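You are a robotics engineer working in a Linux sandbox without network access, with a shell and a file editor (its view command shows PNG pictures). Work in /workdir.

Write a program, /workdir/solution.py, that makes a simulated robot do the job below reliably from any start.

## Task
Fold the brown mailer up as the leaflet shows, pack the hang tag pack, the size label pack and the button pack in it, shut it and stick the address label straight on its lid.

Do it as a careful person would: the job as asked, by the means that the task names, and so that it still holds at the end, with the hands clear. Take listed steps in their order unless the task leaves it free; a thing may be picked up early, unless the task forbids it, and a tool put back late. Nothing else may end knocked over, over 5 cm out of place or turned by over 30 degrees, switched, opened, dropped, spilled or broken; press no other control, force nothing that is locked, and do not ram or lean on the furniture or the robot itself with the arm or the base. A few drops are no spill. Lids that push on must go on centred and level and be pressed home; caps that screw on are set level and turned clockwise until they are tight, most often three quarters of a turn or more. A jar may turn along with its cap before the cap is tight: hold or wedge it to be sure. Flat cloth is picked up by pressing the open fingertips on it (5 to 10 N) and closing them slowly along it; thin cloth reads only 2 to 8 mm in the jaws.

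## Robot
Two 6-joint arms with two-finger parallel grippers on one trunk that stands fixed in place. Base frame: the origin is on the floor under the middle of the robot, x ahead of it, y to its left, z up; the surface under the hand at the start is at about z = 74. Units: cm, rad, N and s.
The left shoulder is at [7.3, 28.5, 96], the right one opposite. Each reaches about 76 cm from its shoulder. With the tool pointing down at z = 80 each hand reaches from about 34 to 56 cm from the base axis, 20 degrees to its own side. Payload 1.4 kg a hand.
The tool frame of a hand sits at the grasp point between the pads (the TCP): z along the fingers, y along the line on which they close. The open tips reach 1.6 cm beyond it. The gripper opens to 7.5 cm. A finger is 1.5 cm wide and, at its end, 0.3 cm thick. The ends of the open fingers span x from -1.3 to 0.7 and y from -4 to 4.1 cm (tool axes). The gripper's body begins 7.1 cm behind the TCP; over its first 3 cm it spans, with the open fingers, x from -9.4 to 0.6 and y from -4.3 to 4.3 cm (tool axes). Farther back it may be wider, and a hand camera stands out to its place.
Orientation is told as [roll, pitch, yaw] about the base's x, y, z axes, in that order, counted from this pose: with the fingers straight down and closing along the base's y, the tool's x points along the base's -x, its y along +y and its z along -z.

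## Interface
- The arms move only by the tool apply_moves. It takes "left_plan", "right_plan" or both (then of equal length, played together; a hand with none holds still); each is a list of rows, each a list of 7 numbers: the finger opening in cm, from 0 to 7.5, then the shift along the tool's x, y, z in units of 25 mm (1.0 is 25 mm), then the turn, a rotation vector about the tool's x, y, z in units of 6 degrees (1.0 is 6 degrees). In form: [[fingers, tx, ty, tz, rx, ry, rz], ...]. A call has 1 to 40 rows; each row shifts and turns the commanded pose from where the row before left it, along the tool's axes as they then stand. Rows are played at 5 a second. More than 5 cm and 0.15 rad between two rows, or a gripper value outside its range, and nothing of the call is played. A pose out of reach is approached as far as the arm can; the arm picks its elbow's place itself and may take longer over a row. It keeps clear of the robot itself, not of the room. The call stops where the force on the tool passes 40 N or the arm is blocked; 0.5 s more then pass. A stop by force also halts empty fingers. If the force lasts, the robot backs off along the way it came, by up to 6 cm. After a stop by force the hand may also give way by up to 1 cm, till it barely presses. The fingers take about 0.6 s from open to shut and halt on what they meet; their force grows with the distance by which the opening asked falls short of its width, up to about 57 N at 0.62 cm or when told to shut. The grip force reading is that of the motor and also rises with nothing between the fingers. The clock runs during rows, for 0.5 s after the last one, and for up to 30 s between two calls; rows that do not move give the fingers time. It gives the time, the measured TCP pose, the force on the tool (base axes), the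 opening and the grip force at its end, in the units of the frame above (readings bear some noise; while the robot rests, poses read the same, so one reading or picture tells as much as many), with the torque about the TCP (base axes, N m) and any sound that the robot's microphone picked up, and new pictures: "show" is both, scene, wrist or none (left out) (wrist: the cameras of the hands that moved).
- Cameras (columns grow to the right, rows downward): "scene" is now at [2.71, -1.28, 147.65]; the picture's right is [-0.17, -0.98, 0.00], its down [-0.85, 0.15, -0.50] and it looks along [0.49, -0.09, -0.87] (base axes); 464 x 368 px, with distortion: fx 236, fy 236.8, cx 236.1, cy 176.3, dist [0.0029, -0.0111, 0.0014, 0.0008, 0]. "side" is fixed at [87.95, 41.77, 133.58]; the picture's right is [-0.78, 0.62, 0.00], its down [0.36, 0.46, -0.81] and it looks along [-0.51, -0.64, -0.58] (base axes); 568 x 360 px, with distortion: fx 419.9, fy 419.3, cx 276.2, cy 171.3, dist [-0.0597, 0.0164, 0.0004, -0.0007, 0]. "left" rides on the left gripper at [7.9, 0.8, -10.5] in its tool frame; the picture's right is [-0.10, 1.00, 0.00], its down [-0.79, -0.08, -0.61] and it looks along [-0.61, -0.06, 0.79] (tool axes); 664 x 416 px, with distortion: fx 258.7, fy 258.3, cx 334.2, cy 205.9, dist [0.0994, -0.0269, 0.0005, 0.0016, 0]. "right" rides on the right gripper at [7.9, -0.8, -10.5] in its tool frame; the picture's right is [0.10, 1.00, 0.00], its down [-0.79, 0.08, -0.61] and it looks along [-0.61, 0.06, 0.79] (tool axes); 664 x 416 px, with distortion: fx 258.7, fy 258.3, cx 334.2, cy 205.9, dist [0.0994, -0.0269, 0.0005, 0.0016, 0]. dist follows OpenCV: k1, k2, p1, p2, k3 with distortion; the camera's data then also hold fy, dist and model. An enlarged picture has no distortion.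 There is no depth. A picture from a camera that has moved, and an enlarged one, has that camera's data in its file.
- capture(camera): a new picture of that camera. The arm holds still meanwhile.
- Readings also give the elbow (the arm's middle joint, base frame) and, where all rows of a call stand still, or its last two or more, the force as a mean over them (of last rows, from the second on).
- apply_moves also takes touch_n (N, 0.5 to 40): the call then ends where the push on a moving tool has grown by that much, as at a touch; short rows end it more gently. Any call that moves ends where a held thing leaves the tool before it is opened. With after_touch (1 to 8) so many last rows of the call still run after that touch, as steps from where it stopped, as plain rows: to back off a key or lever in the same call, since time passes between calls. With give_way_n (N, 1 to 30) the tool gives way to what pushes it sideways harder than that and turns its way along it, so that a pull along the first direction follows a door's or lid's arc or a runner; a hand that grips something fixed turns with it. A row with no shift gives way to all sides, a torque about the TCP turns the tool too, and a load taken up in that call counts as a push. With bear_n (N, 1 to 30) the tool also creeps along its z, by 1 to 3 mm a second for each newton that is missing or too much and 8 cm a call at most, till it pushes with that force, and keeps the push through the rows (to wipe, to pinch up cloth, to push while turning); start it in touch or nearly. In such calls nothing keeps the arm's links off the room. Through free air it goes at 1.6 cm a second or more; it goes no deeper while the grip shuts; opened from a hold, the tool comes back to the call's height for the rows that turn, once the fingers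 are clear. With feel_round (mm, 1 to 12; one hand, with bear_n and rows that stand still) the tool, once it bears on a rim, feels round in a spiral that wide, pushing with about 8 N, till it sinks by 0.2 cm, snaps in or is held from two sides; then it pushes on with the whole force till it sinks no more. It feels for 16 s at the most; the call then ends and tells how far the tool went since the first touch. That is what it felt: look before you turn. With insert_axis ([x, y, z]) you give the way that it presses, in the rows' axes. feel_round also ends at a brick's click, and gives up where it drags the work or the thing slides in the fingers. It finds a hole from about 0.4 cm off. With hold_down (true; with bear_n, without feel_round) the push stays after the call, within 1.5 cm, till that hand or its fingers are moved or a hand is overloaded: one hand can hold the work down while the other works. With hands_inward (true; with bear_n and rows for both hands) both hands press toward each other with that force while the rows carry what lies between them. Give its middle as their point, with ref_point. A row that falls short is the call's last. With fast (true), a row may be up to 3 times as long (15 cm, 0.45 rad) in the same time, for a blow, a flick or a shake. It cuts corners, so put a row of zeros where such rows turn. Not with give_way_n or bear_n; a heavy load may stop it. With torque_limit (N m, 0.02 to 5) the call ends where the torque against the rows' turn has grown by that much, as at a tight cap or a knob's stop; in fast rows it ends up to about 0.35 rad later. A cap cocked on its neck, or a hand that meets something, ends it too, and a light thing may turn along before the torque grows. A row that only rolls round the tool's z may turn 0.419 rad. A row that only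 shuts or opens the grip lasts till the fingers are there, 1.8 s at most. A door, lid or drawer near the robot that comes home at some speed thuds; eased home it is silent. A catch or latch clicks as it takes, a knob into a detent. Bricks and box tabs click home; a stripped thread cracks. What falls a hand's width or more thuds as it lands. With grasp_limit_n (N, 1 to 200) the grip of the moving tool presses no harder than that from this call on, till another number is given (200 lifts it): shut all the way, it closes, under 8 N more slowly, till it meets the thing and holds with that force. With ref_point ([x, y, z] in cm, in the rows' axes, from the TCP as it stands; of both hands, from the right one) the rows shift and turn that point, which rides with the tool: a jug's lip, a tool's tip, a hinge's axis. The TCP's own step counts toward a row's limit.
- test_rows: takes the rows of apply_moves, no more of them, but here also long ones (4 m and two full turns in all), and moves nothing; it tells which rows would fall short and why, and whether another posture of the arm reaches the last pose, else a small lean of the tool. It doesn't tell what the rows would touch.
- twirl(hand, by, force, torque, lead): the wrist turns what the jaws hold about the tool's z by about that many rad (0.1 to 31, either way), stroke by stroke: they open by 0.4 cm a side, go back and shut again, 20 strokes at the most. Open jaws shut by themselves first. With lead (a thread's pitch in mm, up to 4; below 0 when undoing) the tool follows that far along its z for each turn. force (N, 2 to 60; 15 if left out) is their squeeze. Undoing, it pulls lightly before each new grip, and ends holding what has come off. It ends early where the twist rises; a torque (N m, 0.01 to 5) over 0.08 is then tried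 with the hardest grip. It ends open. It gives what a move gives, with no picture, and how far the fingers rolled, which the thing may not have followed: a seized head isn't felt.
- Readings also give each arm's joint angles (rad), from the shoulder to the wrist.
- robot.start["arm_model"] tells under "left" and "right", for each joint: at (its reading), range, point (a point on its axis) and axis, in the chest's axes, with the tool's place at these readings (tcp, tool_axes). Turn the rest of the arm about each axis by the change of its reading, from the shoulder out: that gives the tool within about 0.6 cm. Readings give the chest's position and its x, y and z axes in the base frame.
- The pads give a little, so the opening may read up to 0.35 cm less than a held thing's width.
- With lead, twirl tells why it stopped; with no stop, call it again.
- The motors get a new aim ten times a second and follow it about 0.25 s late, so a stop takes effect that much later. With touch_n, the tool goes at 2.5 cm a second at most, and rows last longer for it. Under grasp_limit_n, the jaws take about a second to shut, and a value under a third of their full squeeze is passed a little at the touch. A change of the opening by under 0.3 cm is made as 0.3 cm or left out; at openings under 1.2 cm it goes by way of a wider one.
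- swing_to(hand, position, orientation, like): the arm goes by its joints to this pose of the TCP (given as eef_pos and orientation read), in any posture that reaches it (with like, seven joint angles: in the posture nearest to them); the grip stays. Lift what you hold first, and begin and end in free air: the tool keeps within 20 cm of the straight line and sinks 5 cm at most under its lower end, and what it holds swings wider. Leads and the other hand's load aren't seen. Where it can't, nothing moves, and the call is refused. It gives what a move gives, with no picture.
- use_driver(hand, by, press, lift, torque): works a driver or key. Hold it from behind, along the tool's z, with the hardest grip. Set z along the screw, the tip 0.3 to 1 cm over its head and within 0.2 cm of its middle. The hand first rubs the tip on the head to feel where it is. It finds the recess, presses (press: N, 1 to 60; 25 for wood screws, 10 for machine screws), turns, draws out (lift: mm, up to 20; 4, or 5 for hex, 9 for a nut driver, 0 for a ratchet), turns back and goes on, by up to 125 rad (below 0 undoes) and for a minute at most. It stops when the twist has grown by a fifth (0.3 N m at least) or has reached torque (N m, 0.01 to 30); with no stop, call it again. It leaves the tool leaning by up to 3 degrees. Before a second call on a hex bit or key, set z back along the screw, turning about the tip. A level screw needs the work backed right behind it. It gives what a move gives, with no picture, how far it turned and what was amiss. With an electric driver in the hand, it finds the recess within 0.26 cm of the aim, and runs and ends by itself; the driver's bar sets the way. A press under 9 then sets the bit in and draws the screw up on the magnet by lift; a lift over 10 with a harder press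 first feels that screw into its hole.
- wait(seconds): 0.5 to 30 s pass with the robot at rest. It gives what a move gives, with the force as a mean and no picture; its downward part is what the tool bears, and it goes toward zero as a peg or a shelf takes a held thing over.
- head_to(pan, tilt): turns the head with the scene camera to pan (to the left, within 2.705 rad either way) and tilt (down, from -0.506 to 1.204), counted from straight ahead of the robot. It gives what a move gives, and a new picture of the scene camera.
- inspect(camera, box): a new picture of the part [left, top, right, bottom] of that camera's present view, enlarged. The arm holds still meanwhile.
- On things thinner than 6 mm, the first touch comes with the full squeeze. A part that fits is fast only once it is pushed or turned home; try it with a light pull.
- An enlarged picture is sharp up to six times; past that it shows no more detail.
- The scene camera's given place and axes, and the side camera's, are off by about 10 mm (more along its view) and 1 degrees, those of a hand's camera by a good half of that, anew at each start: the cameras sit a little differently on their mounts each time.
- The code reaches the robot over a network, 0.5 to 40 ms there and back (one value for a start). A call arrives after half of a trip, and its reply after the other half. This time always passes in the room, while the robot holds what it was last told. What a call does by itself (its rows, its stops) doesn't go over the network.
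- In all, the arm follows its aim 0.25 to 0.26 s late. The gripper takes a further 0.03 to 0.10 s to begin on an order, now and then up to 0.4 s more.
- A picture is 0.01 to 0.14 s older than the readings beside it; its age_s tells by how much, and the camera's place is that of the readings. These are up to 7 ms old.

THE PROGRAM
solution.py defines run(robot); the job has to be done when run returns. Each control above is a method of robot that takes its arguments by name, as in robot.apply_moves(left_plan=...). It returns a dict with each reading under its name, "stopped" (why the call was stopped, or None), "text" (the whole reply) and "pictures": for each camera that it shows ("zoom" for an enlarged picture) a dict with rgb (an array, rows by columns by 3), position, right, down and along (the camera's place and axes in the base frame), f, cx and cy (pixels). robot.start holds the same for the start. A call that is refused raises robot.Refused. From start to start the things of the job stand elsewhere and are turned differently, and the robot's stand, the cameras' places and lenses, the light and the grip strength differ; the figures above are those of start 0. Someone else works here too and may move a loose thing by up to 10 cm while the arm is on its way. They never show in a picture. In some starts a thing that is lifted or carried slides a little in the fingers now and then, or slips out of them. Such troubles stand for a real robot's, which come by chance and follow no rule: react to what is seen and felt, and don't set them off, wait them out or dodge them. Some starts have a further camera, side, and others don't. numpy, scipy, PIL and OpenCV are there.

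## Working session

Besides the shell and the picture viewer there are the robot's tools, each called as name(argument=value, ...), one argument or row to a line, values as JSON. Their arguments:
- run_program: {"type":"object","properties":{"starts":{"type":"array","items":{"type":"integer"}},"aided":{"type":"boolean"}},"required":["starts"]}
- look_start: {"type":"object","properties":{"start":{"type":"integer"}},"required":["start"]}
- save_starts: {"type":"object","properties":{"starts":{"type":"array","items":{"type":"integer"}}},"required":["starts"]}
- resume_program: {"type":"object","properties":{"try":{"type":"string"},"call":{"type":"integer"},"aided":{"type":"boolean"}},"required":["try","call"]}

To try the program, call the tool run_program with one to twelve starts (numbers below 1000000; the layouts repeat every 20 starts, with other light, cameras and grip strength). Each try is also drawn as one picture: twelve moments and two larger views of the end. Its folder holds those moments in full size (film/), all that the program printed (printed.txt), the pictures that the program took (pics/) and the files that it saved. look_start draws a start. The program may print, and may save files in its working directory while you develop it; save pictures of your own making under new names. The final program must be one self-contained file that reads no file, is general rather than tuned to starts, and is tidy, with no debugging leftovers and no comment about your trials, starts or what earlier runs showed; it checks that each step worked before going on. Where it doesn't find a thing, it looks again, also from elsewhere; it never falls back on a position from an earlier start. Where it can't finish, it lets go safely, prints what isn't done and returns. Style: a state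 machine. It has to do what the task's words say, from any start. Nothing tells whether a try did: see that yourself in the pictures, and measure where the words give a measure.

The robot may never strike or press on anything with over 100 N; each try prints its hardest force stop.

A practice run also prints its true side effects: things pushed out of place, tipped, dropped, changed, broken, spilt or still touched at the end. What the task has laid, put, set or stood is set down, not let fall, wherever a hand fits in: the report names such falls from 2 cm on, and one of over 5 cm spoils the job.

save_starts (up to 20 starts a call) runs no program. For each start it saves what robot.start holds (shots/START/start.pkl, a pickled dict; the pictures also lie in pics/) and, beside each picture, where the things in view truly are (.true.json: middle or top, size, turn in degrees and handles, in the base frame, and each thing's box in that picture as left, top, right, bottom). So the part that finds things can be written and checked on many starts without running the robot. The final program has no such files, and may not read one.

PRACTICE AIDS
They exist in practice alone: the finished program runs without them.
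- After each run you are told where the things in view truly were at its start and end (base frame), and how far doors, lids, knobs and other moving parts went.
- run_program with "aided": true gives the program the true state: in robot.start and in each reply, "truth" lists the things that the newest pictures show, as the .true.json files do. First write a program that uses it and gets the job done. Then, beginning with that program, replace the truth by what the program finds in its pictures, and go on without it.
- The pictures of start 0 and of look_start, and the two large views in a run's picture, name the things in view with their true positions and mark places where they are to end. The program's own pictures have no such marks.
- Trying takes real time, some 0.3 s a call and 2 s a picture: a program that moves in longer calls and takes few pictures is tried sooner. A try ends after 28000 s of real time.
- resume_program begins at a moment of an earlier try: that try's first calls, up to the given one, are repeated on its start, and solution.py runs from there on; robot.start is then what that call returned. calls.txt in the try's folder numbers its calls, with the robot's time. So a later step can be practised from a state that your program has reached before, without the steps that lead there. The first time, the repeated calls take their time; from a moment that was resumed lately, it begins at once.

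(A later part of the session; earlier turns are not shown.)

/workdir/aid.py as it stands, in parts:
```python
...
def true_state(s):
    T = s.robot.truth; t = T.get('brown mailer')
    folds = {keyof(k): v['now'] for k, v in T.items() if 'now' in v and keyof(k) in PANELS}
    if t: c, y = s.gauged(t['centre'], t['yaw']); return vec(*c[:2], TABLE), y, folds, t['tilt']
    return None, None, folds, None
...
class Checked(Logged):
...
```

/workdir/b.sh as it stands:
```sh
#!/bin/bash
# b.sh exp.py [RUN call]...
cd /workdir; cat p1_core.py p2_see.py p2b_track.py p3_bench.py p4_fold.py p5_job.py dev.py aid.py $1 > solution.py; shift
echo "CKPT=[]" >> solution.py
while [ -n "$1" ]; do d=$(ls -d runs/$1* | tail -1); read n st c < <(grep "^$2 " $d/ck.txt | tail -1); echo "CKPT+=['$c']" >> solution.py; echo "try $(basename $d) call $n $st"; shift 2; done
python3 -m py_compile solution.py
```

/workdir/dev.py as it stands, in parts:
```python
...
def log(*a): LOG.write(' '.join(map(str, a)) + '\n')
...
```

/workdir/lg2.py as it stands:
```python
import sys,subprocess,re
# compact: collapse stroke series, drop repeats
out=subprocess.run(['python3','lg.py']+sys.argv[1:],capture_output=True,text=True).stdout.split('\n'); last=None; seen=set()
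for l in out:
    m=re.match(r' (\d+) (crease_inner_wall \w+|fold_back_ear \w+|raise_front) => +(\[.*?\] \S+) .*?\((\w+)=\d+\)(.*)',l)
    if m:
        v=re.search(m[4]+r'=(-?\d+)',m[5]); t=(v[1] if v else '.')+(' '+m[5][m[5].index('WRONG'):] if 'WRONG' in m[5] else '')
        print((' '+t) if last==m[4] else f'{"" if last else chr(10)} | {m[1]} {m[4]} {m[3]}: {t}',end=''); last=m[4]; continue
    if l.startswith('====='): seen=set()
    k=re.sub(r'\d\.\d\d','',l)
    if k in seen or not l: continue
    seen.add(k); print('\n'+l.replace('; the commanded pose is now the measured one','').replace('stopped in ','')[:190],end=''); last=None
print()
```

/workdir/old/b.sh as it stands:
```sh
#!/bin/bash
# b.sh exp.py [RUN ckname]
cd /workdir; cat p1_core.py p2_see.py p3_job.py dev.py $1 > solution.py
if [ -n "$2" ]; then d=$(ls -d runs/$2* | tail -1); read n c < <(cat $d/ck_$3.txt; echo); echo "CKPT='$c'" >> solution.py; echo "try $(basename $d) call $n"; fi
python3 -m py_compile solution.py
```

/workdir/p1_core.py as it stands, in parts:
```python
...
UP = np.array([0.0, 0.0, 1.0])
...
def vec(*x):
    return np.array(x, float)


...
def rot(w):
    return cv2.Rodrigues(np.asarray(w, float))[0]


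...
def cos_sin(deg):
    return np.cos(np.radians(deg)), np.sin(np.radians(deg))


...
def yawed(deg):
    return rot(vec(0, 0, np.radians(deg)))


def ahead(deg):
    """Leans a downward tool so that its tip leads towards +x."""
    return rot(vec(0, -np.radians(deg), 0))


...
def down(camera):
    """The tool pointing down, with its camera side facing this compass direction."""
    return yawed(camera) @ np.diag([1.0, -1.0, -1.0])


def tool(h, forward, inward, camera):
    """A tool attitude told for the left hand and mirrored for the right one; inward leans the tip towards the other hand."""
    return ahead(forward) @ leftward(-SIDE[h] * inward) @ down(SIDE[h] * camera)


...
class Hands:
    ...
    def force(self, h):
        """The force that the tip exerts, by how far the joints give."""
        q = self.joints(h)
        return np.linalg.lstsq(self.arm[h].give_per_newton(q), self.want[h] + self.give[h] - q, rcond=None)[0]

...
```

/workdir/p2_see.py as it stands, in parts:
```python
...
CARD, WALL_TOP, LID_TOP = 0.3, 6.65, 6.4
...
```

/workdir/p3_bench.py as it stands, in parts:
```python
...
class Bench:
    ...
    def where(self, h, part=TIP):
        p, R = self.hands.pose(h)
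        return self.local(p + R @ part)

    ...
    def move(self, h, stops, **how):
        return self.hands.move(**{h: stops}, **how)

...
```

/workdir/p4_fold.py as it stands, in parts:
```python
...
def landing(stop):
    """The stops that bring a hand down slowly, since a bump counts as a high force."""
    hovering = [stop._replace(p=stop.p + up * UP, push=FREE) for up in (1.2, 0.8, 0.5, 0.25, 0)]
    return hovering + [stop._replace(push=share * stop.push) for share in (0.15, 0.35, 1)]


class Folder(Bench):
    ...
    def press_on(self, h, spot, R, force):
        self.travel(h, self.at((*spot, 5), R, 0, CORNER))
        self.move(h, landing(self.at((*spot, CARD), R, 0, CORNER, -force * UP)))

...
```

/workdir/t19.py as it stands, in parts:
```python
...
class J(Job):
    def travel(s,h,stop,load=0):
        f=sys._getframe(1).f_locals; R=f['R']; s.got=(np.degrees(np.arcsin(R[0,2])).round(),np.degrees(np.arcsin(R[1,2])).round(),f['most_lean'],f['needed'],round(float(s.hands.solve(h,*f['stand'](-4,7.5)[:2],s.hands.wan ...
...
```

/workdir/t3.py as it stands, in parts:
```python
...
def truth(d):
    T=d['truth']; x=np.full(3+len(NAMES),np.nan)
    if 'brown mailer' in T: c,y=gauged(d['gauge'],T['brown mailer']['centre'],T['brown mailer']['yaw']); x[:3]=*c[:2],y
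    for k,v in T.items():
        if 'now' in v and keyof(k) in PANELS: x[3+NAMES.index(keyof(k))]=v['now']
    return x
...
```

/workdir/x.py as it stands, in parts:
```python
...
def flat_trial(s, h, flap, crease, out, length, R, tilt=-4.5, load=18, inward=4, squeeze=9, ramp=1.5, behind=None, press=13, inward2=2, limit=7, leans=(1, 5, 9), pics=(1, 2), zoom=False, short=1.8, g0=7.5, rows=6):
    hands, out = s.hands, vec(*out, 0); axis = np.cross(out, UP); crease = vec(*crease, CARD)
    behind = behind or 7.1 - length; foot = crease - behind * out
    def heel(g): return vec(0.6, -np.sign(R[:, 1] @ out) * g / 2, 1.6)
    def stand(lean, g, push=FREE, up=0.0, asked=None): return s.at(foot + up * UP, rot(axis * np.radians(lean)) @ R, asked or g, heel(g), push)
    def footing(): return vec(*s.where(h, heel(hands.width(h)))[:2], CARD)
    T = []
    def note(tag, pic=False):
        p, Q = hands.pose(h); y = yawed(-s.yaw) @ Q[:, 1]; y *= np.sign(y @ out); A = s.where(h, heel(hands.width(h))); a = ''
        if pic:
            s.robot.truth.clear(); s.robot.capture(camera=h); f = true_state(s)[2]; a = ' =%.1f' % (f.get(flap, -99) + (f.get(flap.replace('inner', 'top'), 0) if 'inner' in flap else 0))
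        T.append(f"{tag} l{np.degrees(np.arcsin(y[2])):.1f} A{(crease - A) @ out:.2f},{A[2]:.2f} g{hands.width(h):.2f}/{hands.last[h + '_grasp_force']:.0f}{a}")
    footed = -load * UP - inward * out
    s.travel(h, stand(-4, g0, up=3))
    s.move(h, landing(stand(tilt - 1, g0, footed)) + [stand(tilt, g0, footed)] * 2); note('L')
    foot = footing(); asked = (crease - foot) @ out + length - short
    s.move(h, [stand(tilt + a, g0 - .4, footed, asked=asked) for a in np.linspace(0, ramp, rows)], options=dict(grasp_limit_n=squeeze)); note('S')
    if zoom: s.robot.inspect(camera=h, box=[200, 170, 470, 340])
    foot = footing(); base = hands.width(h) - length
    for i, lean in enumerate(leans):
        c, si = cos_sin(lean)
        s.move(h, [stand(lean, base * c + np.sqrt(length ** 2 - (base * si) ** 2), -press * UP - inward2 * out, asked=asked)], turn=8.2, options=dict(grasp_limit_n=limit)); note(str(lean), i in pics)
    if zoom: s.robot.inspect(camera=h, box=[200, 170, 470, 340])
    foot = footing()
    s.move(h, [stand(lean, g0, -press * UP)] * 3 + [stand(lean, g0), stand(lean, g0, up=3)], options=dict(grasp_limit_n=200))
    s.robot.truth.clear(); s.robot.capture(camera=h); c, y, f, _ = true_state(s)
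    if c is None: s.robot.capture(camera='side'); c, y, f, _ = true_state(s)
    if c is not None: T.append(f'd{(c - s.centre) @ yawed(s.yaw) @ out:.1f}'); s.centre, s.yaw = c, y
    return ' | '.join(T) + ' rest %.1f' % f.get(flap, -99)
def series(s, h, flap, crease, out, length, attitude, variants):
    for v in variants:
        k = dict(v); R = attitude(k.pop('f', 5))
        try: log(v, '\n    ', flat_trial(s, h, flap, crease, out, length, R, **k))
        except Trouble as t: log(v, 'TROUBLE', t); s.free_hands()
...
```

resume_program(
  try="121_start134",
  call=265,
  aided=true,
)

```text
start 134: the program ran to its end; ended at 587 s after 182 calls; force stops 0; side effects: none; picture: runs/123_start134/film.png
truly, at the start (base frame, cm): brown mailer middle [41.5, -3.3, 74.1], turned -79.0 degrees; hang tag pack middle [57.6, -28.7, 74.8], turned -165.0 degrees; brown mailer inside top [41.9, -3.2, 74.3], turned -79.0 degrees; size label pack middle [74.4, -24.7, 74.8], turned 171.0 degrees; button pack middle [37.8, -33.5, 74.8], turned 111.0 degrees; address label middle [54.2, 25.5, 81.5], turned -53.0 degrees; brown mailer left front ear middle [30.9, 5.8, 74.1], turned to -0.0 degrees (shut 90.0, open 0.0); brown mailer left outer wall middle [39.2, 8.4, 74.1], turned to -0.0 degrees (shut 90.0, open 0.0); brown mailer left wall top middle [38.5, 11.9, 74.1], turned to 0.0 degrees (shut 90.0, open 0.0); brown mailer left inner wall middle [37.8, 15.2, 74.1], turned to 0.0 degrees (shut 90.0, open 0.0); brown mailer front wall middle [33.0, -5.0, 74.1], turned to 0.0 degrees (shut 90.0, open 0.0); brown mailer left back ear middle [47.9, 9.2, 74.1], turned to 0.0 degrees (shut 90.0, open 0.0); brown mailer right front ear middle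 [35.2, -15.8, 74.1], turned to -0.0 degrees (shut 90.0, open 0.0); brown mailer right inner wall middle [45.3, -21.9, 74.1], turned to 0.0 degrees (shut 90.0, open 0.0); brown mailer back wall middle [50.2, -1.6, 74.1], turned to -0.0 degrees (shut 90.0, open 0.0); brown mailer right wall top middle [44.6, -18.5, 74.1], turned to 0.0 degrees (shut 90.0, open 0.0)
truly, at the end (base frame, cm): brown mailer middle [35.4, -5.4, 74.2], turned -89.0 degrees; hang tag pack middle [57.6, -28.7, 74.8], turned -165.0 degrees; brown mailer inside top [35.8, -5.4, 74.3], turned -89.0 degrees; size label pack middle [74.4, -24.7, 74.8], turned 171.0 degrees; button pack middle [37.8, -33.5, 74.8], turned 111.0 degrees; address label middle [54.2, 25.5, 81.5], turned -53.0 degrees; brown mailer right back ear middle [44.2, -16.2, 74.2], turned to 0.1 degrees (shut 90.0, open 0.0); brown mailer right lid wing middle [53.0, -15.1, 74.2], turned to 0.4 degrees (shut 90.0, open 0.0); brown mailer right outer wall middle [35.6, -17.4, 74.2], turned to 0.0 degrees (shut 90.0, open 0.0); brown mailer back wall middle [44.2, -5.2, 74.2], turned to -0.0 degrees (shut 90.0, open 0.0); brown mailer right wall top middle [35.7, -20.9, 74.2], turned to 0.6 degrees (shut 90.0, open 0.0); brown mailer right inner wall middle [35.7, -23.7, 76.0], turned to 35.0 degrees (shut 90.0, open 0.0); brown mailer lid middle [52.8, -5.0, 74.2], turned to 0.1 degrees (shut 90.0, open 0.0); brown mailer right front ear middle [26.9, -16.5, 74.2], turned to 0.0 degrees (shut 90.0, open 0.0); brown mailer tuck flap middle [61.1, -4.9, 74.2], turned to -0.0 degrees (shut 90.0, open 0.0); brown mailer front wall middle [26.6, -5.5, 74.2], turned to 0.0 degrees (shut 90.0, open 0.0)
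truly, parts that move: brown mailer left front ear turns from 90 (shut) to 0 (open) degrees: -0 at the start, -0 to -0 on the way, 0 at the end; brown mailer left outer wall turns from 90 (shut) to 0 (open) degrees: -0 at the start, -0 to -0 on the way, -0 at the end; brown mailer left wall top turns from 90 (shut) to 0 (open) degrees: 0 at the start, -0.1 to 0 on the way, -0.1 at the end; brown mailer left inner wall turns from 90 (shut) to 0 (open) degrees: 0 at the start, 0 to 34 on the way, 34 at the end; brown mailer front wall turns from 90 (shut) to 0 (open) degrees: 0 at the start, 0 to 0 on the way, 0 at the end; brown mailer left back ear turns from 90 (shut) to 0 (open) degrees: 0 at the start, 0 to 0.2 on the way, 0.2 at the end; brown mailer right front ear turns from 90 (shut) to 0 (open) degrees: -0 at the start, -0 to -0 on the way, 0 at the end; brown mailer right inner wall turns from 90 (shut) to 0 (open) degrees: 0 at the start, 0 to 35.9 on the way, 35 at the end
```

```bash
cd /workdir; sed "s/'leans': (1, 4, 7), 'pics': (2,), //" runs/123_start134/log.txt | paste - - | cut -c1-330
```

```text
RESUME 265 374.7 374.7	[36.   -4.82 74.  ] 0.551075904431859 [36.03 -4.83 74.  ] 0.7900529080634442
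{'limit': 9, 'press': 18, 'inward2': 4} 	     L l-2.4 A2.19,-0.11 g7.49/0 | S l-2.1 A1.88,-0.12 g6.86/6 | 1 l1.0 A1.74,-0.10 g6.59/8 | 4 l3.6 A1.75,-0.11 g6.58/6 | 7 l6.8 A1.78,-0.13 g6.55/5 =11.8 | d0.1 rest 0.1
{'limit': 9, 'load': 21, 'press': 21, 'inward': 6, 'inward2': 6} 	     L l-2.5 A2.20,-0.12 g7.44/0 | S l-2.4 A2.11,-0.12 g6.94/8 | 1 l0.8 A2.15,-0.11 g6.92/6 | 4 l3.9 A2.19,-0.14 g6.90/5 | 7 l6.2 A2.11,-0.14 g5.69/0 =0.5 | d-0.1 rest 0.5
{'limit': 7, 'squeeze': 7, 'load': 18, 'press': 18, 'inward': 5.5, 'inward2': 5.5} 	     L l-2.6 A2.26,-0.08 g7.49/0 | S l-2.3 A2.08,-0.09 g6.96/6 | 1 l0.8 A2.08,-0.08 g6.94/6 | 4 l4.2 A2.09,-0.13 g6.92/3 | 7 l7.0 A2.12,-0.07 g6.88/5 =13.6 | d0.1 rest 0.1
{'limit': 11, 'squeeze': 11, 'load': 22, 'press': 22, 'inward': 7, 'inward2': 7} 	     L l-2.5 A2.32,-0.12 g7.49/0 | S l-2.4 A2.31,-0.15 g7.05/13 | 1 l1.1 A2.34,-0.13 g7.01/12 | 4 l3.9 A2.37,-0.15 g6.98/11 | 7 l6.0 A2.33,-0.12 g5.66/0 =0.2 | d-0.3 rest 0.2
{'limit': 9, 'press': 18, 'inward': 5, 'inward2': 5, 'f': 15} 	     L l-2.9 A2.24,-0.04 g7.49/0 | S l-2.7 A2.10,-0.05 g6.98/11 | 1 l0.7 A2.14,-0.05 g6.96/10 | 4 l3.9 A2.12,-0.10 g6.93/8 | 7 l6.9 A2.15,-0.10 g6.90/6 =11.4 | d0.1 rest 0.1
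{'limit': 9, 'press': 18, 'inward': 5, 'inward2': 5, 'f': -2} 	     L l-2.3 A2.24,-0.10 g7.47/0 | S l-2.1 A2.18,-0.09 g7.11/7 | 1 l1.1 A2.17,-0.12 g7.10/7 | 4 l3.8 A2.21,-0.10 g7.07/6 | 7 l7.2 A2.05,-0.09 g6.80/8 =12.9 | d0.1 rest 0.1
{'limit': 9, 'press': 18, 'inward2': 4} 	     L l-2.5 A2.06,-0.08 g7.49/0 | S l-2.2 A1.90,-0.12 g6.92/14 | 1 l0.5 A1.92,-0.11 g6.90/13 | 4 l3.9 A1.93,-0.11 g6.86/10 | 7 l6.6 A1.99,-0.13 g6.83/8 =12.1 | d0.1 rest 0.1
{'limit': 9, 'load': 21, 'press': 21, 'inward': 6, 'inward2': 6} 	     L l-2.5 A2.24,-0.12 g7.49/0 | S l-2.4 A2.16,-0.12 g7.02/10 | 1 l0.8 A2.17,-0.14 g6.99/8 | 4 l3.8 A2.18,-0.14 g6.97/7 | 7 l6.8 A2.23,-0.13 g6.96/6 =12.8 | d0.1 rest 0.1
{'limit': 7, 'squeeze': 7, 'load': 18, 'press': 18, 'inward': 5.5, 'inward2': 5.5} 	     L l-2.7 A2.30,-0.06 g7.49/0 | S l-2.3 A2.04,-0.08 g6.88/19 | 1 l1.3 A2.02,-0.09 g6.83/5 | 4 l4.2 A2.01,-0.09 g6.80/4 | 7 l6.9 A2.02,-0.11 g6.77/5 =12.5 | d0.0 rest 0.1
{'limit': 11, 'squeeze': 11, 'load': 22, 'press': 22, 'inward': 7, 'inward2': 7} 	     L l-2.5 A2.32,-0.13 g7.49/0 | S l-2.4 A2.25,-0.13 g7.10/14 | 1 l1.2 A2.27,-0.14 g7.09/13 | 4 l3.9 A2.29,-0.14 g7.05/11 | 7 l7.0 A2.29,-0.16 g7.02/10 =13.2 | d0.1 rest 0.1
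{'limit': 9, 'press': 18, 'inward': 5, 'inward2': 5, 'f': 15} 	     L l-3.0 A2.23,-0.03 g7.49/0 | S l-2.7 A2.05,-0.04 g6.93/10 | 1 l0.7 A2.06,-0.09 g6.92/9 | 4 l3.7 A2.10,-0.09 g6.88/7 | 7 l6.6 A2.12,-0.07 g6.85/6 =12.1 | d0.1 rest 0.1
{'limit': 9, 'press': 18, 'inward': 5, 'inward2': 5, 'f': -2} 	     L l-2.4 A2.17,-0.08 g7.45/0 | S l-2.1 A2.01,-0.11 g6.94/11 | 1 l1.0 A2.05,-0.12 g6.93/11 | 4 l3.7 A2.06,-0.10 g6.92/9 | 7 l6.9 A2.07,-0.10 g6.86/7 =12.5 | d0.2 rest 0.1
{'limit': 9, 'press': 18, 'inward2': 4} 	     L l-2.4 A2.13,-0.09 g7.46/0 | S l-2.3 A1.91,-0.10 g6.89/8 | 1 l1.0 A1.88,-0.13 g6.86/7 | 4 l3.5 A1.94,-0.12 g6.85/6 | 7 l6.4 A1.72,-0.09 g5.69/0 =0.2 | d0.1 rest 0.2
{'limit': 9, 'load': 21, 'press': 21, 'inward': 6, 'inward2': 6} 	     L l-2.5 A2.28,-0.12 g7.47/0 | S l-2.3 A2.21,-0.15 g6.99/11 | 1 l0.9 A2.25,-0.15 g6.98/10 | 4 l3.7 A2.25,-0.16 g6.96/9 | 7 l7.0 A2.26,-0.15 g6.92/7 =13.1 | d0.1 rest 0.1
{'limit': 7, 'squeeze': 7, 'load': 18, 'press': 18, 'inward': 5.5, 'inward2': 5.5} 	     L l-2.6 A2.17,-0.06 g7.50/0 | S l-2.6 A1.94,-0.05 g6.72/13 | 1 l1.0 A1.80,-0.09 g6.47/9 | 4 l4.1 A1.82,-0.08 g6.46/7 | 7 l6.7 A1.84,-0.11 g6.44/6 =12.1 | d-0.2 rest 0.1
{'limit': 11, 'squeeze': 11, 'load': 22, 'press': 22, 'inward': 7, 'inward2': 7} 	     L l-2.6 A2.26,-0.10 g7.50/0 | S l-2.4 A2.17,-0.12 g7.03/11 | 1 l1.2 A2.21,-0.13 g7.02/11 | 4 l3.9 A2.25,-0.14 g6.99/9 | 7 l7.0 A2.24,-0.17 g6.96/8 =13.2 | d0.1 rest 0.1
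{'limit': 9, 'press': 18, 'inward': 5, 'inward2': 5, 'f': 15} 	     L l-2.9 A2.18,-0.04 g7.45/0 | S l-2.8 A2.02,-0.05 g6.90/10 | 1 l0.8 A2.06,-0.04 g6.89/9 | 4 l3.5 A2.05,-0.07 g6.86/7 | 7 l6.5 A2.07,-0.07 g6.83/5 =11.0 | d0.1 rest 0.1
{'limit': 9, 'press': 18, 'inward': 5, 'inward2': 5, 'f': -2} 	     L l-2.3 A2.30,-0.08 g7.49/0 | S l-2.1 A2.18,-0.06 g7.09/7 | 1 l1.1 A2.19,-0.08 g7.09/5 | 4 l4.0 A2.05,-0.09 g6.85/10 | 7 l7.2 A2.09,-0.09 g6.83/9 =13.0 | d0.1 rest 0.1
```

```bash
cd /workdir && grep -n "^CARD\|^WALL_TOP\|^LID_TOP" p2_see.py; python3 - <<'E'
import re
s=open('x_flat.py').read()
s=s.replace("asked = (crease - foot) @ out + length - short","asked = max(1e-6, (crease - foot) @ out + length - short)")
s+='''
def push_trial(s, h, flap, crease, out, length, R, force=6, down_=3, top=15, back=-6, steps=5, holder=None):
    hands, out = s.hands, vec(*out, 0); axis = np.cross(out, UP); crease = vec(*crease, CARD / 2); T = []
    Q = rot(axis * np.radians(back)) @ R; toe = vec(0.6, np.sign(R[:, 1] @ out) * 3.75, 1.6)
    def at(a, gap=0.0, n=0.0, d=0.0, up=0.0):
        c, si = cos_sin(a); along = c * out + si * UP
        return s.at(crease + (length + gap) * along + (up - CARD / 2) * UP, Q, 7.5, toe, -n * along - d * UP)
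    def note(tag, pic=False):
        B = s.where(h, toe) - crease; a = ''
        if pic: s.robot.truth.clear(); s.robot.capture(camera=h); a = ' =%.1f' % true_state(s)[2].get(flap, -99)
        T.append(f"{tag} B{B @ out:.2f},{B[2]:.2f} f{hands.force(h) @ yawed(s.yaw) @ out:.1f},{hands.force(h)[2]:.1f}{a}")
    s.travel(h, at(0, 0.7, up=3)); s.move(h, landing(at(0, 0.7, 0, down_)) + [at(0, 0.7, 0, down_)]); note('L')
    s.move(h, [at(0, 0, force * k, down_) for k in (0.2, 0.6, 1, 1)]); note('P')
    s.move(h, [at(a, 0, force) for a in np.linspace(0, top, steps)] + [at(top, 0, force)]); note('U', True)
    s.move(h, [at(top, 0), at(top, 1.0), at(top, 1.0, up=3)])
    s.robot.truth.clear(); s.robot.capture(camera=h); c, y, f, _ = true_state(s)
    if c is None: s.robot.capture(camera='side'); c, y, f, _ = true_state(s)
    if c is not None: T.append(f'd{(c - s.centre) @ yawed(s.yaw) @ out:.1f}'); s.centre, s.yaw = c, y
    return ' | '.join(T) + ' rest %.1f' % f.get(flap, -99)
'''
open('x_flat.py','w').write(s)
E
cat > x2.py <<'E'
def run(robot):
    s = Checked(robot); s.robot.capture(camera='side'); s.robot.capture(camera='scene'); c, y, f, _ = true_state(s); log(s.centre, s.yaw, c, y)
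    B = dict(leans=(1, 4, 7, 9), pics=(3,), short=9, press=18, inward=5, inward2=5)
    V = [{**B, **a} for a in [dict(limit=9), dict(limit=7, squeeze=7), dict(limit=11, squeeze=11)] * 2]
    try:
        series(s, 'right', 'right back ear', (8.3, -8.5), (0, -1), 5.15, lambda f: ahead(f) @ down(180), V)
        s.press_on('left', (0, 3), tool('left', 10, 32, 180), 18)
        for k in [dict(back=6), dict(back=6, force=4), dict(back=6, force=6, down_=6), dict(back=12, force=6)] * 2 + [dict(back=6, top=45, steps=9)]:
            log(k, '\n    ', push_trial(s, 'right', 'right back ear', (8.3, -8.5), (0, -1), 5.15, ahead(5) @ down(180), **{**k, 'back': -k['back']}))
    except Exception: log(traceback.format_exc())
E
cat x_flat.py x2.py > x.py && ./b.sh x.py 121_start134 265
```

```text
35:CARD, WALL_TOP, LID_TOP = 0.3, 6.65, 6.4
75:CARD_TINT = vec(0.43, 0.19)              # ln(R/B) and ln(R/G), over those of the table
try 121_start134 call 265 BACK_EARS
```

resume_program(
  try="121_start134",
  call=265,
  aided=true,
)

```text
start 134: the program ran to its end; ended at 540 s after 143 calls; force stops 0; side effects: parcel is still touched; picture: runs/124_start134/film.png
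truly, at the start (base frame, cm): brown mailer middle [41.5, -3.3, 74.1], turned -79.0 degrees; hang tag pack middle [57.6, -28.7, 74.8], turned -165.0 degrees; brown mailer inside top [41.9, -3.2, 74.3], turned -79.0 degrees; size label pack middle [74.4, -24.7, 74.8], turned 171.0 degrees; button pack middle [37.8, -33.5, 74.8], turned 111.0 degrees; address label middle [54.2, 25.5, 81.5], turned -53.0 degrees; brown mailer left front ear middle [30.9, 5.8, 74.1], turned to -0.0 degrees (shut 90.0, open 0.0); brown mailer left outer wall middle [39.2, 8.4, 74.1], turned to -0.0 degrees (shut 90.0, open 0.0); brown mailer left wall top middle [38.5, 11.9, 74.1], turned to 0.0 degrees (shut 90.0, open 0.0); brown mailer left inner wall middle [37.8, 15.2, 74.1], turned to 0.0 degrees (shut 90.0, open 0.0); brown mailer front wall middle [33.0, -5.0, 74.1], turned to 0.0 degrees (shut 90.0, open 0.0); brown mailer left back ear middle [47.9, 9.2, 74.1], turned to 0.0 degrees (shut 90.0, open 0.0); brown mailer right front ear middle [35.2, -15.8, 74.1], turned to -0.0 degrees (shut 90.0, open 0.0); brown mailer right inner wall middle [45.3, -21.9, 74.1], turned to 0.0 degrees (shut 90.0, open 0.0); brown mailer back wall middle [50.2, -1.6, 74.1], turned to -0.0 degrees (shut 90.0, open 0.0); brown mailer right wall top middle [44.6, -18.5, 74.1], turned to 0.0 degrees (shut 90.0, open 0.0)
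truly, at the end (base frame, cm): brown mailer middle [35.6, -4.9, 74.1], turned -89.0 degrees; hang tag pack middle [57.6, -28.7, 74.8], turned -165.0 degrees; brown mailer inside top [36.0, -4.9, 74.3], turned -89.0 degrees; size label pack middle [74.4, -24.7, 74.8], turned 171.0 degrees; button pack middle [37.8, -33.5, 74.8], turned 111.0 degrees; address label middle [54.2, 25.5, 81.5], turned -53.0 degrees; brown mailer left outer wall middle [35.4, 7.1, 74.2], turned to 0.1 degrees (shut 90.0, open 0.0); brown mailer right back ear middle [44.4, -15.7, 74.8], turned to 15.1 degrees (shut 90.0, open 0.0); brown mailer back wall middle [44.4, -4.8, 74.1], turned to 0.0 degrees (shut 90.0, open 0.0); brown mailer front wall middle [26.8, -5.1, 74.2], turned to 0.0 degrees (shut 90.0, open 0.0); brown mailer left back ear middle [44.0, 6.2, 74.2], turned to 0.3 degrees (shut 90.0, open 0.0); brown mailer left wall top middle [35.3, 10.6, 74.2], turned to 0.3 degrees (shut 90.0, open 0.0); brown mailer left front ear middle [26.7, 5.9, 74.2], turned to 0.0 degrees (shut 90.0, open 0.0); brown mailer right outer wall middle [35.8, -16.9, 74.1], turned to 0.0 degrees (shut 90.0, open 0.0); brown mailer right lid wing middle [53.2, -14.7, 74.2], turned to 0.2 degrees (shut 90.0, open 0.0); brown mailer right wall top middle [35.8, -20.4, 74.2], turned to 0.7 degrees (shut 90.0, open 0.0)
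truly, parts that move: brown mailer left front ear turns from 90 (shut) to 0 (open) degrees: -0 at the start, -0 to -0 on the way, 0 at the end; brown mailer left outer wall turns from 90 (shut) to 0 (open) degrees: -0 at the start, -0 to 0.2 on the way, 0.1 at the end; brown mailer left wall top turns from 90 (shut) to 0 (open) degrees: 0 at the start, -0.1 to 0.3 on the way, 0.3 at the end; brown mailer left inner wall turns from 90 (shut) to 0 (open) degrees: 0 at the start, 0 to 34 on the way, 34 at the end; brown mailer front wall turns from 90 (shut) to 0 (open) degrees: 0 at the start, 0 to 0 on the way, 0 at the end; brown mailer left back ear turns from 90 (shut) to 0 (open) degrees: 0 at the start, 0 to 0.4 on the way, 0.3 at the end; brown mailer right front ear turns from 90 (shut) to 0 (open) degrees: -0 at the start, -0 to -0 on the way, 0 at the end; brown mailer right inner wall turns from 90 (shut) to 0 (open) degrees: 0 at the start, 0 to 35.9 on the way, 35.4 at the end
```

```bash
cd /workdir; sed "s/'leans': (1, 4, 7, 9), 'pics': (3,), 'short': 9, 'press': 18, 'inward': 5, 'inward2': 5, //" runs/124_start134/log.txt | paste - - | cut -c1-330
```

```text
RESUME 265 374.7 374.7	[36.   -4.82 74.  ] 0.551075904431859 [36.03 -4.83 74.  ] 0.7900529080634442
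{'limit': 9} 	     L l-2.6 A2.24,-0.09 g7.49/0 | S l-2.3 A2.09,-0.10 g6.98/11 | 1 l0.9 A2.11,-0.10 g6.96/11 | 4 l4.0 A2.11,-0.11 g6.93/9 | 7 l7.0 A2.14,-0.11 g6.90/8 | 9 l8.7 A2.14,-0.11 g6.89/7 =15.2 | d0.2 rest 0.1
{'limit': 7, 'squeeze': 7} 	     L l-2.6 A2.21,-0.08 g7.47/0 | S l-2.2 A1.85,-0.09 g6.70/16 | 1 l1.5 A1.58,-0.08 g6.31/9 | 4 l4.3 A1.59,-0.11 g6.29/8 | 7 l7.1 A1.61,-0.11 g6.27/8 | 9 l9.2 A1.60,-0.12 g6.25/6 =14.9 | d0.0 rest 0.2
{'limit': 11, 'squeeze': 11} 	     L l-2.6 A2.20,-0.07 g7.45/0 | S l-2.4 A2.01,-0.09 g6.92/9 | 1 l0.8 A2.04,-0.12 g6.89/8 | 4 l3.8 A1.86,-0.10 g6.68/12 | 7 l6.8 A1.90,-0.12 g6.66/9 | 9 l8.9 A1.90,-0.09 g6.63/9 =15.3 | d0.1 rest 0.4
{'limit': 9} 	     L l-2.6 A2.27,-0.07 g7.49/0 | S l-2.3 A2.10,-0.09 g6.97/11 | 1 l1.2 A2.10,-0.10 g6.96/10 | 4 l4.2 A2.13,-0.12 g6.92/8 | 7 l6.5 A2.15,-0.10 g6.90/7 | 9 l8.9 A2.16,-0.11 g6.86/6 =15.9 | d0.1 rest 0.8
{'limit': 7, 'squeeze': 7} 	     L l-2.6 A2.24,-0.06 g7.46/0 | S l-2.3 A2.07,-0.08 g7.02/4 | 1 l1.2 A1.94,-0.09 g6.77/8 | 4 l4.3 A1.95,-0.09 g6.73/7 | 7 l7.3 A1.96,-0.10 g6.72/6 | 9 l8.9 A1.99,-0.10 g6.70/5 =15.9 | d0.0 rest 2.1
{'limit': 11, 'squeeze': 11} 	     L l-2.5 A2.22,-0.10 g7.49/0 | S l-2.3 A2.00,-0.12 g6.99/10 | 1 l0.8 A2.07,-0.09 g6.99/9 | 4 l4.0 A2.07,-0.10 g6.97/9 | 7 l7.0 A2.09,-0.12 g6.94/6 | 9 l9.2 A1.83,-0.09 g6.53/10 =17.2 | d-0.0 rest 2.5
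{'back': 6} 	     L B5.91,-0.32 f-0.5,-2.3 | P B4.66,-0.34 f-5.5,-2.2 | U B4.54,0.74 f-5.1,0.4 =13.9 | d0.0 rest 3.0
{'back': 6, 'force': 4} 	     L B5.84,-0.31 f-0.4,-2.3 | P B4.72,-0.34 f-3.7,-2.2 | U B4.63,0.58 f-3.0,1.8 =12.7 | d0.0 rest 3.5
{'back': 6, 'force': 6, 'down_': 6} 	     L B5.88,-0.38 f-0.8,-4.7 | P B4.75,-0.35 f-6.3,-5.1 | U B4.49,0.76 f-5.2,0.1 =15.8 | d0.0 rest 3.2
{'back': 12, 'force': 6} 	     L B5.89,-0.30 f-0.4,-2.1 | P B4.61,-0.26 f-5.7,-2.3 | U B4.51,0.66 f-4.6,1.0 =13.3 | d0.0 rest 3.9
{'back': 6} 	     L B5.87,-0.35 f-0.3,-2.0 | P B4.63,-0.32 f-5.5,-2.2 | U B4.52,0.54 f-4.7,1.5 =13.1 | d0.0 rest 3.9
{'back': 6, 'force': 4} 	     L B5.93,-0.34 f-0.4,-2.1 | P B4.70,-0.31 f-3.7,-2.3 | U B4.57,0.62 f-2.7,1.4 =14.0 | d0.0 rest 3.5
{'back': 6, 'force': 6, 'down_': 6} 	     L B5.89,-0.39 f-0.7,-4.8 | P B4.79,-0.35 f-6.4,-5.1 | U B4.50,0.57 f-5.0,1.0 =13.8 | d0.0 rest 3.7
{'back': 12, 'force': 6} 	     L B5.83,-0.30 f-0.3,-2.0 | P B4.58,-0.25 f-5.5,-2.2 | U B4.49,0.62 f-4.6,1.2 =13.0 | d0.0 rest 3.6
{'back': 6, 'top': 45, 'steps': 9} 	     L B5.89,-0.35 f-0.4,-2.0 | P B4.60,-0.32 f-5.6,-2.4 | U B3.61,2.58 f-4.2,-0.2 =38.7 | d0.0 rest 15.1
```

```bash
cd /workdir
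cat off.py; cat t19.py; python3 lg2.py 121_start147 | cut -c1-200 | head -30; python3 lg2.py 121_start137 | cut -c1-200 | head -60
```

```text
import pickle,glob,sys,time,json
for f in ('p1_core','p2_see','p2b_track','p3_bench','p4_fold','p5_job'): exec(compile(open(f'/workdir/{f}.py').read(),f+'.py','exec'))
np.set_printoptions(precision=2,suppress=True,linewidth=200)
def start(n): return pickle.load(open(f'/workdir/shots/{n}/start.pkl','rb'))
def unview(d):
    v=View(dict(rgb=cv2.imdecode(d['png'],1),position=d['p'],right=d['R'][:,0],down=d['R'][:,1],along=d['R'][:,2],f=d['focal'][0],fy=d['focal'][1],cx=d['middle'][0],cy=d['middle'][1],dist=d['lens']),d['white']); return v
def load(f):
    d=pickle.load(open(f,'rb')); d['views']=[unview(v) for v in d['views']]; d['file']=f; return d
def gauged(g,p,yaw):
    t0,c0,dy=g; return c0+yawed(dy)@(vec(*p)-t0),wrap(yaw+90+dy)
def montage(ims,cols,W,out='/workdir/v/m.png',aspect=.66):
    L=[]
    for i in ims:
        H=int(W*aspect); k=min(W/i.shape[1],H/i.shape[0]); i=cv2.resize(i,None,fx=k,fy=k,interpolation=cv2.INTER_AREA if k<1 else cv2.INTER_CUBIC)
        o=np.zeros((H,W,3),np.uint8); o[:i.shape[0],:i.shape[1]]=i[:H,:W]; L.append(o)
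    L+=[L[0]*0]*(-len(L)%cols); cv2.imwrite(out,np.vstack([np.hstack(L[r:r+cols]) for r in range(0,len(L),cols)])[...,::-1])
import zlib,base64
def ckpt(run,call=None):
    L=[l.split() for l in open(sorted(glob.glob(f'/workdir/runs/{run}*'))[-1]+'/ck.txt')]
    l=[x for x in L if call is None or int(x[0])<=call][-1]; return pickle.loads(zlib.decompress(base64.b64decode(l[2])))
class FakeRobot:
    class Refused(Exception): pass
    def reply(s):
        H=s.job.hands; r=dict(H.last); r.update(text='click click',stopped=None)
        for h in SIDE:
            p,R=H.arm[h].chain(H.want[h])[:2]
            r[h+'_eef_pos']=p; r[h+'_orientation']=Rotation.from_matrix(R@down(180).T).as_euler('xyz'); r[h+'_joint angles']=np.insert(H.want[h],2,0); r[h+'_grip_width']=H.opening[h]
        return r
    def apply_moves(s,**k): return s.reply()
    def swing_to(s,**k): return s.reply()
def job_at(run,call=None,cls=None):
    d=ckpt(run,call); s=object.__new__(cls or Job); s.__dict__.update(d['job']); s.robot=FakeRobot(); s.robot.job=s; s.state=State[s.state]; s.n=d['n']
    s.held={h:(n,Stop(*x)) for h,(n,x) in s.held.items()}; s.holding={h:Stop(*x) for h,x in s.holding.items()}
    s.hands=object.__new__(Hands); s.hands.__dict__.update(d['hands']); s.hands.robot=s.robot; s.hands.arm={}
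    for h in SIDE: a=s.hands.arm[h]=object.__new__(Arm); a.__dict__.update(d['arm'][h])
    return s
from off import *
class Halt(Exception): pass
class J(Job):
    def travel(s,h,stop,load=0):
        f=sys._getframe(1).f_locals; R=f['R']; s.got=(np.degrees(np.arcsin(R[0,2])).round(),np.degrees(np.arcsin(R[1,2])).round(),f['most_lean'],f['needed'],round(float(s.hands.solve(h,*f['stand'](-4,7.5)[:2],s.hands.want[h])[2]),2)); raise Halt
for n in (131,133,134,135,136,137,138,139,140,141,142,147):
    L=open(f'runs/121_start{n}/log.txt').read().split('\n'); out=[]
    for i,l in enumerate(L):
        m=re.match(r'- (\d+) (fold_back_ear|crease_inner_wall|raise_front) ?(\w*)',l)
        if not m: continue
        s=job_at(f'121_start{n}',int(m[1]),J); key={'f':m[3]+' back ear','c':m[3]+' inner','r':'front'}[m[2][0]]
        a=s.folds[key]+(s.folds[m[3]+' top'] if m[2][0]=='c' else 0)
        if a>=5: continue
        try: getattr(s,m[2])(*([m[3]] if m[3] else []))
        except Halt: pass
        except Trouble: s.got='noroom'
        k=''.join(w[0] for w in key.split()) if ' ' in key else key
        nx=next(x for x in L[i:] if 'LOOK' in x).split('|')[2]; v=re.search(r' '+k+r'=(-?\d+)',nx)
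        t=f"{k} {str(s.got).replace('np.float64','').replace('(','').replace(')','').replace('.0,',',')}"
        if out and out[-1][0][:-5]==t[:-5]: out[-1][1].append(v[1] if v else '.')
        else: out.append([t,[v[1] if v else '.']])
    print(n,' | '.join(f"{t}: {' '.join(v)}" for t,v in out))

===== 121_start147
gauge (([44.1, 2.3, 74. ]), ([42.87, 1.88, 74. ]), (0.10068653790361282)) bounds 23.0 -44.5 77.5 (26.5, 81, -43)
cal right 0.98 [ 0.7 0.5 -0.8 0.9 1.1 4.9]
cal left 1.00 [-1.3 0.8 -0.9 -0.5 -2.7 -1.7]
 90 shift_pack size label pack 90 take_pack size label pack 79.13159556140526 -12 109 shift_pack button pack 109 take_pack button pack 162.1549701159911 0 128 slide_blank =>  [36.9 -3.3] 0 
 | 144 ri [36.9 -3.4] 0: . 3 24 35 | 196 li [36.9 -3.2] 0: 13 28 37 | 235 rbe [36.8 -3.8] 0: 4 28 70 84
 286 fold_back_ear left
PRINT While folding the back ears: there is no room to raise the left back ear flap
 286 recover =>  [36.6 -3. ] 0 (base=0 front=-1 back=0 lid=-1) 
 300 fold_back_ear left
 300 recover =>  [36.6 -3. ] 0 (base=0 front=-1 back=0 lid=-0) 
 318 fold_back_ear left
 318 recover =>  [36.6 -3. ] 0 (base=0 front=-0 back=0 lid=-1) 
 336 fold_back_ear left
 336 recover =>  [36.6 -3. ] 0 (base=0 front=0 back=0 lid=-1) 
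 354 fold_back_ear left
 354 recover =>  [36.6 -3. ] 0 (base=0 front=-1 back=0 lid=-1) 
 372 fold_back_ear left
 372 recover =>  [36.6 -3. ] 0 (base=0 front=-0 back=0 lid=-1) 
 390 fold_back_ear left
 390 recover =>  [36.6 -3. ] 0 (base=0 front=0 back=1 lid=-1) 
 408 fold_back_ear left
 408 recover =>  [36.6 -3. ] 0 (base=0 front=-0 back=1 lid=-1) 
 426 fold_back_ear left
 426 recover =>  [36.6 -3. ] 0 (base=0 front=0 back=1 lid=-1) 
 444 fold_back_ear left
 444 recover =>  [36.6 -3. ] 0 (base=0 front=-1 back=0 lid=-1)  0.94 WRONG lt=-5/1
 | 462 front [36.5 -3.1] 0: 14 WRONG lt=-6/1 30 WRONG lt=-6/1 68 WRONG lt=-5/1
 503 set_front =>  [36.9 -3.2] 1 (front=84) front=81 lfe=-8 rfe=-8 0.94 WRONG lt=-6/1

===== 121_start137
gauge (([25.3, 1.1, 74. ]), ([26.13, 0.26, 74. ]), (2.314788496422011)) bounds 20.5 -44.5 69.5 (15, 68, -44)
cal right 0.99 [ 1.5 0.1 -0.8 1.3 -1.2 -1.3]
cal left 0.98 [-2.1 0.2 0.3 1.5 0.7 4.4]
 90 shift_pack hang tag pack 90 take_pack hang tag pack 189.8259169849447 20 109 shift_pack button pack 109 take_pack button pack 216.25252411502981 0 128 slide_blank =>  [35.7 -2.1] -4 
 144 slide_blank =>  [36. -4.2] -0 front=-3 tuck=2
 | 160 ri [36. -4.1] -0: 23 37 | 186 li [36.1 -3.9] -0: 7 28 38 | 225 rbe [35.9 -4.6] -1: 4 18 30 69 82 | 289 lbe [35.8 -4.5] -1: 8 35 | 315 rbe [35.7 -4.6] -1: 85 | 327 lbe [35.7 -4.5] -1: 70 82 | 35
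 467 set_front =>  [35.2 -4.6] -2 (front=84) front=59
 485 set_front =>  [35.3 -4.7] -2 (front=84) front=60
 503 set_front =>  [35.3 -4.7] -2 (front=84) front=60
 521 fold_front_ear right
PRINT While folding the front ears: the right hand does not reach [ 23.8 -17.1 83.7]
 524 recover =>  [35.2 -4.3] -2 (base=0 front=60 back=-1 lid=-0) front=60
 543 fold_front_ear right
 STOP 557 row 3 (right hand): the arm was blocked
PRINT While folding the front ears: row 3 (right hand): the arm was blocked
 557 recover
 STOP 560 row 3 (right hand): the arm was blocked (forearm on something outside)
PRINT While freeing the right hand: row 3 (right hand): the arm was blocked (forearm on something outside)
 =>  [35.3 -4.3] -3 (base=0 front=60 back=-0 lid=-1) front=59
 576 fold_front_ear right
 STOP 590 row 3 (right hand): the arm was blocked (forearm on something outside)
PRINT While folding the front ears: row 3 (right hand): the arm was blocked (forearm on something outside)
 590 recover
 STOP 593 row 3 (right hand): the arm was blocked (forearm on something outside)
 =>  [35.3 -4.4] -3 (base=0 front=59 back=-1 lid=-0) front=59
 609 fold_front_ear right
 STOP 623 row 3 (right hand): the arm was blocked
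 623 recover
 STOP 626 row 3 (right hand): the arm was blocked (forearm on something outside)
 =>  [35.3 -4.4] -2 (base=0 front=59 back=-1 lid=-0) front=59 back=-2
PRINT Gave up folding the right front ear. Not done: folding the front ears; creasing the outer walls; locking the side walls; packing the packs; folding the lid's wings; shutting the lid; s
label in box frame [12.96 30.85 7.5 ] 20.0 0
END FRONT_EARS 646 909.8
```

```bash
cd /workdir && python3 - <<'E'
import re
L=open('runs/121_start137/log.txt').read().split('\n')
for l in L:
    m=re.search(r'LOOK (\d+)|^- (\d+)',l)
    if m and 340<int(m[1] or m[2])<530: print(l[:200])
    elif 'SHORT' in l or 'STOP' in l: print(l[:200])
E
sed -n '465,486p' runs/121_start137/calls.txt | cut -c1-250; cat dev.py | head -80
```

```text
  LOOK 351 t=500 [35.7 -4.6] -1  | pred lbe=91 | front=-4 lbe=82 li=37 rbe=85 ri=36 | share 0.94
- 351 raise_front
  LOOK 364 t=520 [35.6 -4.6] -1  | pred front=15 | front=-5 tuck=2 lbe=82 li=37 rbe=85 ri=36 | share 0.94
- 364 raise_front
  LOOK 377 t=539 [35.5 -4.6] -1  | pred front=15 | front=-3 lbe=82 li=37 rbe=85 ri=36 | share 0.94
- 377 raise_front
  LOOK 390 t=558 [35.4 -4.6] -1  | pred front=15 | front=-3 lbe=82 li=37 rbe=85 ri=36 | share 0.93
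- 390 raise_front
  LOOK 403 t=578 [35.2 -4.6] -2  | pred front=16 | front=-2 lbe=82 li=37 rbe=85 ri=36 | share 0.95
- 403 raise_front
  LOOK 416 t=597 [35.1 -4.6] -2  | pred front=16 | front=-3 lbe=82 li=37 rbe=85 ri=36 | share 0.94
- 416 raise_front
  LOOK 429 t=616 [34.9 -4.6] -2  | pred front=16 | lbe=82 li=37 rbe=85 ri=36 | share 0.95
- 429 raise_front
  LOOK 442 t=635 [34.9 -4.6] -2  | pred front=17 | front=16 lbe=82 li=37 rbe=85 ri=36 | share 0.95
- 442 raise_front
  LOOK 455 t=655 [35.1 -4.7] -2  | pred front=30 | front=32 lbe=82 li=37 rbe=85 ri=36 | share 0.96
- 455 raise_front
  LOOK 467 t=676 [35.2 -4.7] -2  | pred front=74 | front=60 lbe=82 li=37 rbe=85 ri=36 | share 0.95
- 467 set_front
  LOOK 485 t=699 [35.2 -4.6] -2  | pred front=84 | front=59 lbe=82 li=37 rbe=85 ri=36 | share 0.95
- 485 set_front
  LOOK 503 t=722 [35.3 -4.7] -2  | pred front=84 | front=60 lbe=82 li=37 rbe=85 ri=35 | share 0.95
- 503 set_front
  LOOK 521 t=745 [35.3 -4.7] -2  | pred front=84 | front=60 lbe=82 li=37 rbe=85 ri=35 | share 0.95
- 521 fold_front_ear right
- 524 recover
   STOP 557 stopped in row 3 (right hand): the arm was blocked; the commanded pose is now the measured one
   STOP 560 stopped in row 3 (right hand): the arm was blocked (forearm on something outside); the commanded pose is now the measured one
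   STOP 590 stopped in row 3 (right hand): the arm was blocked (forearm on something outside); the commanded pose is now the measured one
   STOP 593 stopped in row 3 (right hand): the arm was blocked (forearm on something outside); the commanded pose is now the measured one
   STOP 623 stopped in row 3 (right hand): the arm was blocked; the commanded pose is now the measured one
   STOP 626 stopped in row 3 (right hand): the arm was blocked (forearm on something outside); the commanded pose is now the measured one
465 674.5 s inspect
466 675.3 s apply_moves
467 676.0 s apply_moves
468 678.4 s apply_moves
469 679.1 s swing_to
470 681.9 s apply_moves
471 683.6 s apply_moves
472 684.4 s swing_to
473 685.3 s apply_moves
474 686.0 s apply_moves
475 686.8 s apply_moves
476 689.3 s apply_moves
477 691.6 s apply_moves
478 693.4 s apply_moves
479 694.1 s swing_to
480 695.8 s apply_moves
481 696.7 s swing_to
482 697.7 s head_to
483 697.7 s inspect
484 698.5 s apply_moves
485 699.2 s apply_moves
486 701.6 s apply_moves


# ---------------------------------------------------------------- DEV ONLY
import sys, pickle, base64, zlib, time, traceback
np.set_printoptions(precision=2, suppress=True, linewidth=200)
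LOG = open('log.txt', 'w', buffering=1)
def log(*a): LOG.write(' '.join(map(str, a)) + '\n')
def short(n): return ''.join(w[0] for w in n.split()) if ' ' in n else n
def keyof(n): return n.replace('brown mailer ', '').replace(' wall top', ' top').replace(' wall', '').replace(' flap', '').replace('lid wing', 'wing')
def packed_view(v): return dict(png=cv2.imencode('.png', v.rgb)[1], p=v.p, R=v.R, focal=v.focal, middle=v.middle, lens=v.lens, white=v.white)
class Counting:
    def __init__(s, r): s._r = r; s.n = 0; s.start = r.start; s.Refused = r.Refused; s.truth = {}; s.t = 0
    def __getattr__(s, k):
        f = getattr(s._r, k)
        def g(**kw):
            if k == 'apply_moves' and globals().get('TESTROWS', 1):
                P = {a: b for a, b in kw.items() if a.endswith('_plan')}
                if max(np.abs(np.array(b)[:, 1:]).max() for b in P.values()) > 0.02:
                    t = s._r.test_rows(**P)['text']; s.n += 1
                    if 'short' in t: log('   SHORT', s.n, sys._getframe(3).f_code.co_name, sys._getframe(4).f_code.co_name, re.sub(r'row (\d+)(, \d+)*', r'r\1', t).replace('\n', ' ')[:150])
            s.n += 1; r = f(**kw); s.t = r.get('time_s', s.t)
            if r.get('stopped'): log('   STOP', s.n, r['stopped'][:260])
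            if r.get('pictures'): s.truth.update({t['name']: t for t in r.get('truth', [])})
            for l in r.get('text', '').split('\n'):
                if any(w in l.lower() for w in ('sound', 'heard', 'click', 'thud', 'microph')): log('   SOUND', s.n, l[:90])
            return r
        return g
class Dev(Job):
    def __init__(s, robot):
        ck = globals().get('CKPT'); robot = Counting(robot); s.gauge = None; s.saved = 0
        if not ck or robot.start['time_s'] < 1: Job.__init__(s, robot); return
        d = min((pickle.loads(zlib.decompress(base64.b64decode(c))) for c in ck), key=lambda d: abs(d['hands']['last']['time_s'] - robot.start['time_s']) + abs(vec(*d['hands']['last']['right_eef_pos']) - robot.start['right_eef_pos']).sum())
        s.holding = {}; s.__dict__.update(d['job']); s.robot = robot; robot.n = d['n']; s.state = State[s.state]; s.held = {h: (n, Stop(*x)) for h, (n, x) in s.held.items()}; s.holding = {h: Stop(*x) for h, x in s.holding.items()}
        log('RESUME', d['n'], d['hands']['last']['time_s'], robot.start['time_s'])
        s.hands = object.__new__(Hands); s.hands.__dict__.update(d['hands']); s.hands.robot = robot; s.hands.arm = {}
        for h in SIDE: a = s.hands.arm[h] = object.__new__(Arm); a.__dict__.update(d['arm'][h])
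    def ck(s):
        H = {k: v for k, v in s.hands.__dict__.items() if k not in ('robot', 'arm')}; H['last'] = {k: v for k, v in H['last'].items() if k not in ('pictures', 'truth')}
        J = {k: v for k, v in s.__dict__.items() if k not in ('robot', 'hands')}; J['state'] = s.state.name; J['holding'] = {h: tuple(x) for h, x in s.holding.items()}; J['held'] = {h: (n, tuple(x)) for h, (n, x) in s.held.items()}
        d = dict(job=J, hands=H, arm={h: a.__dict__ for h, a in s.hands.arm.items()}, n=s.robot.n)
        open('ck.txt', 'a').write(f"{s.robot.n} {s.state.name} " + base64.b64encode(zlib.compress(pickle.dumps(d))).decode() + '\n')
    def save(s, tag, views, **more):
        s.saved += 1
        pickle.dump(dict(tag=tag, n=s.robot.n, views=[packed_view(v) for v in views], truth=dict(s.robot.truth), gauge=s.gauge, **more), open(f'd{s.robot.n:04d}_{tag}.pkl', 'wb'))
    def st(s, tag, *hs, part=TIP):
        for h in hs or SIDE:
            p, R = s.hands.pose(h); c, Rc = s.hands.goal(h); B = yawed(s.yaw)
            log('  ', s.robot.n, tag, h[0], 'tip', s.where(h, part), 'e', (p + R @ part - c - Rc @ part) @ B, 'er %.0f' % np.degrees(np.linalg.norm(rotvec(R @ Rc.T))), 'f', (s.hands.force(h) @ B).round(1), 'read', (vec(*s.hands.last[h + '_contact_force']) @ B).round(0), 'g', s.hands.width(h))
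    def zoom(s, cam='side', p=(0, 0, 5), rad=14):
        if cam not in s.robot.start['pictures'] and cam == 'side' and not globals().get('CKPT'): cam = 'scene'
        v = View(s.robot.capture(camera=cam)['pictures'][cam], vec(0, 0)); P = s.world(p); x, y = v.pixels(P); r = v.focal[0] * rad / np.linalg.norm(P - v.p); rx = r * v.size[0] / v.size[1]
        s.robot.inspect(camera=cam, box=[int(max(0, x - rx)), int(max(0, y - r)), int(min(v.size[0], x + rx)), int(min(v.size[1], y + r))])
    def set_gauge(s):
        t = s.robot.truth['brown mailer']; s.gauge = vec(*t['centre'][:2], 74), s.centre.copy(), wrap(s.yaw - t['yaw'] - 90)
    def gauged(s, p, yaw):
        t0, c0, dy = s.gauge
        return c0 + yawed(dy) @ (vec(*p) - t0), wrap(yaw + 90 + dy)
```

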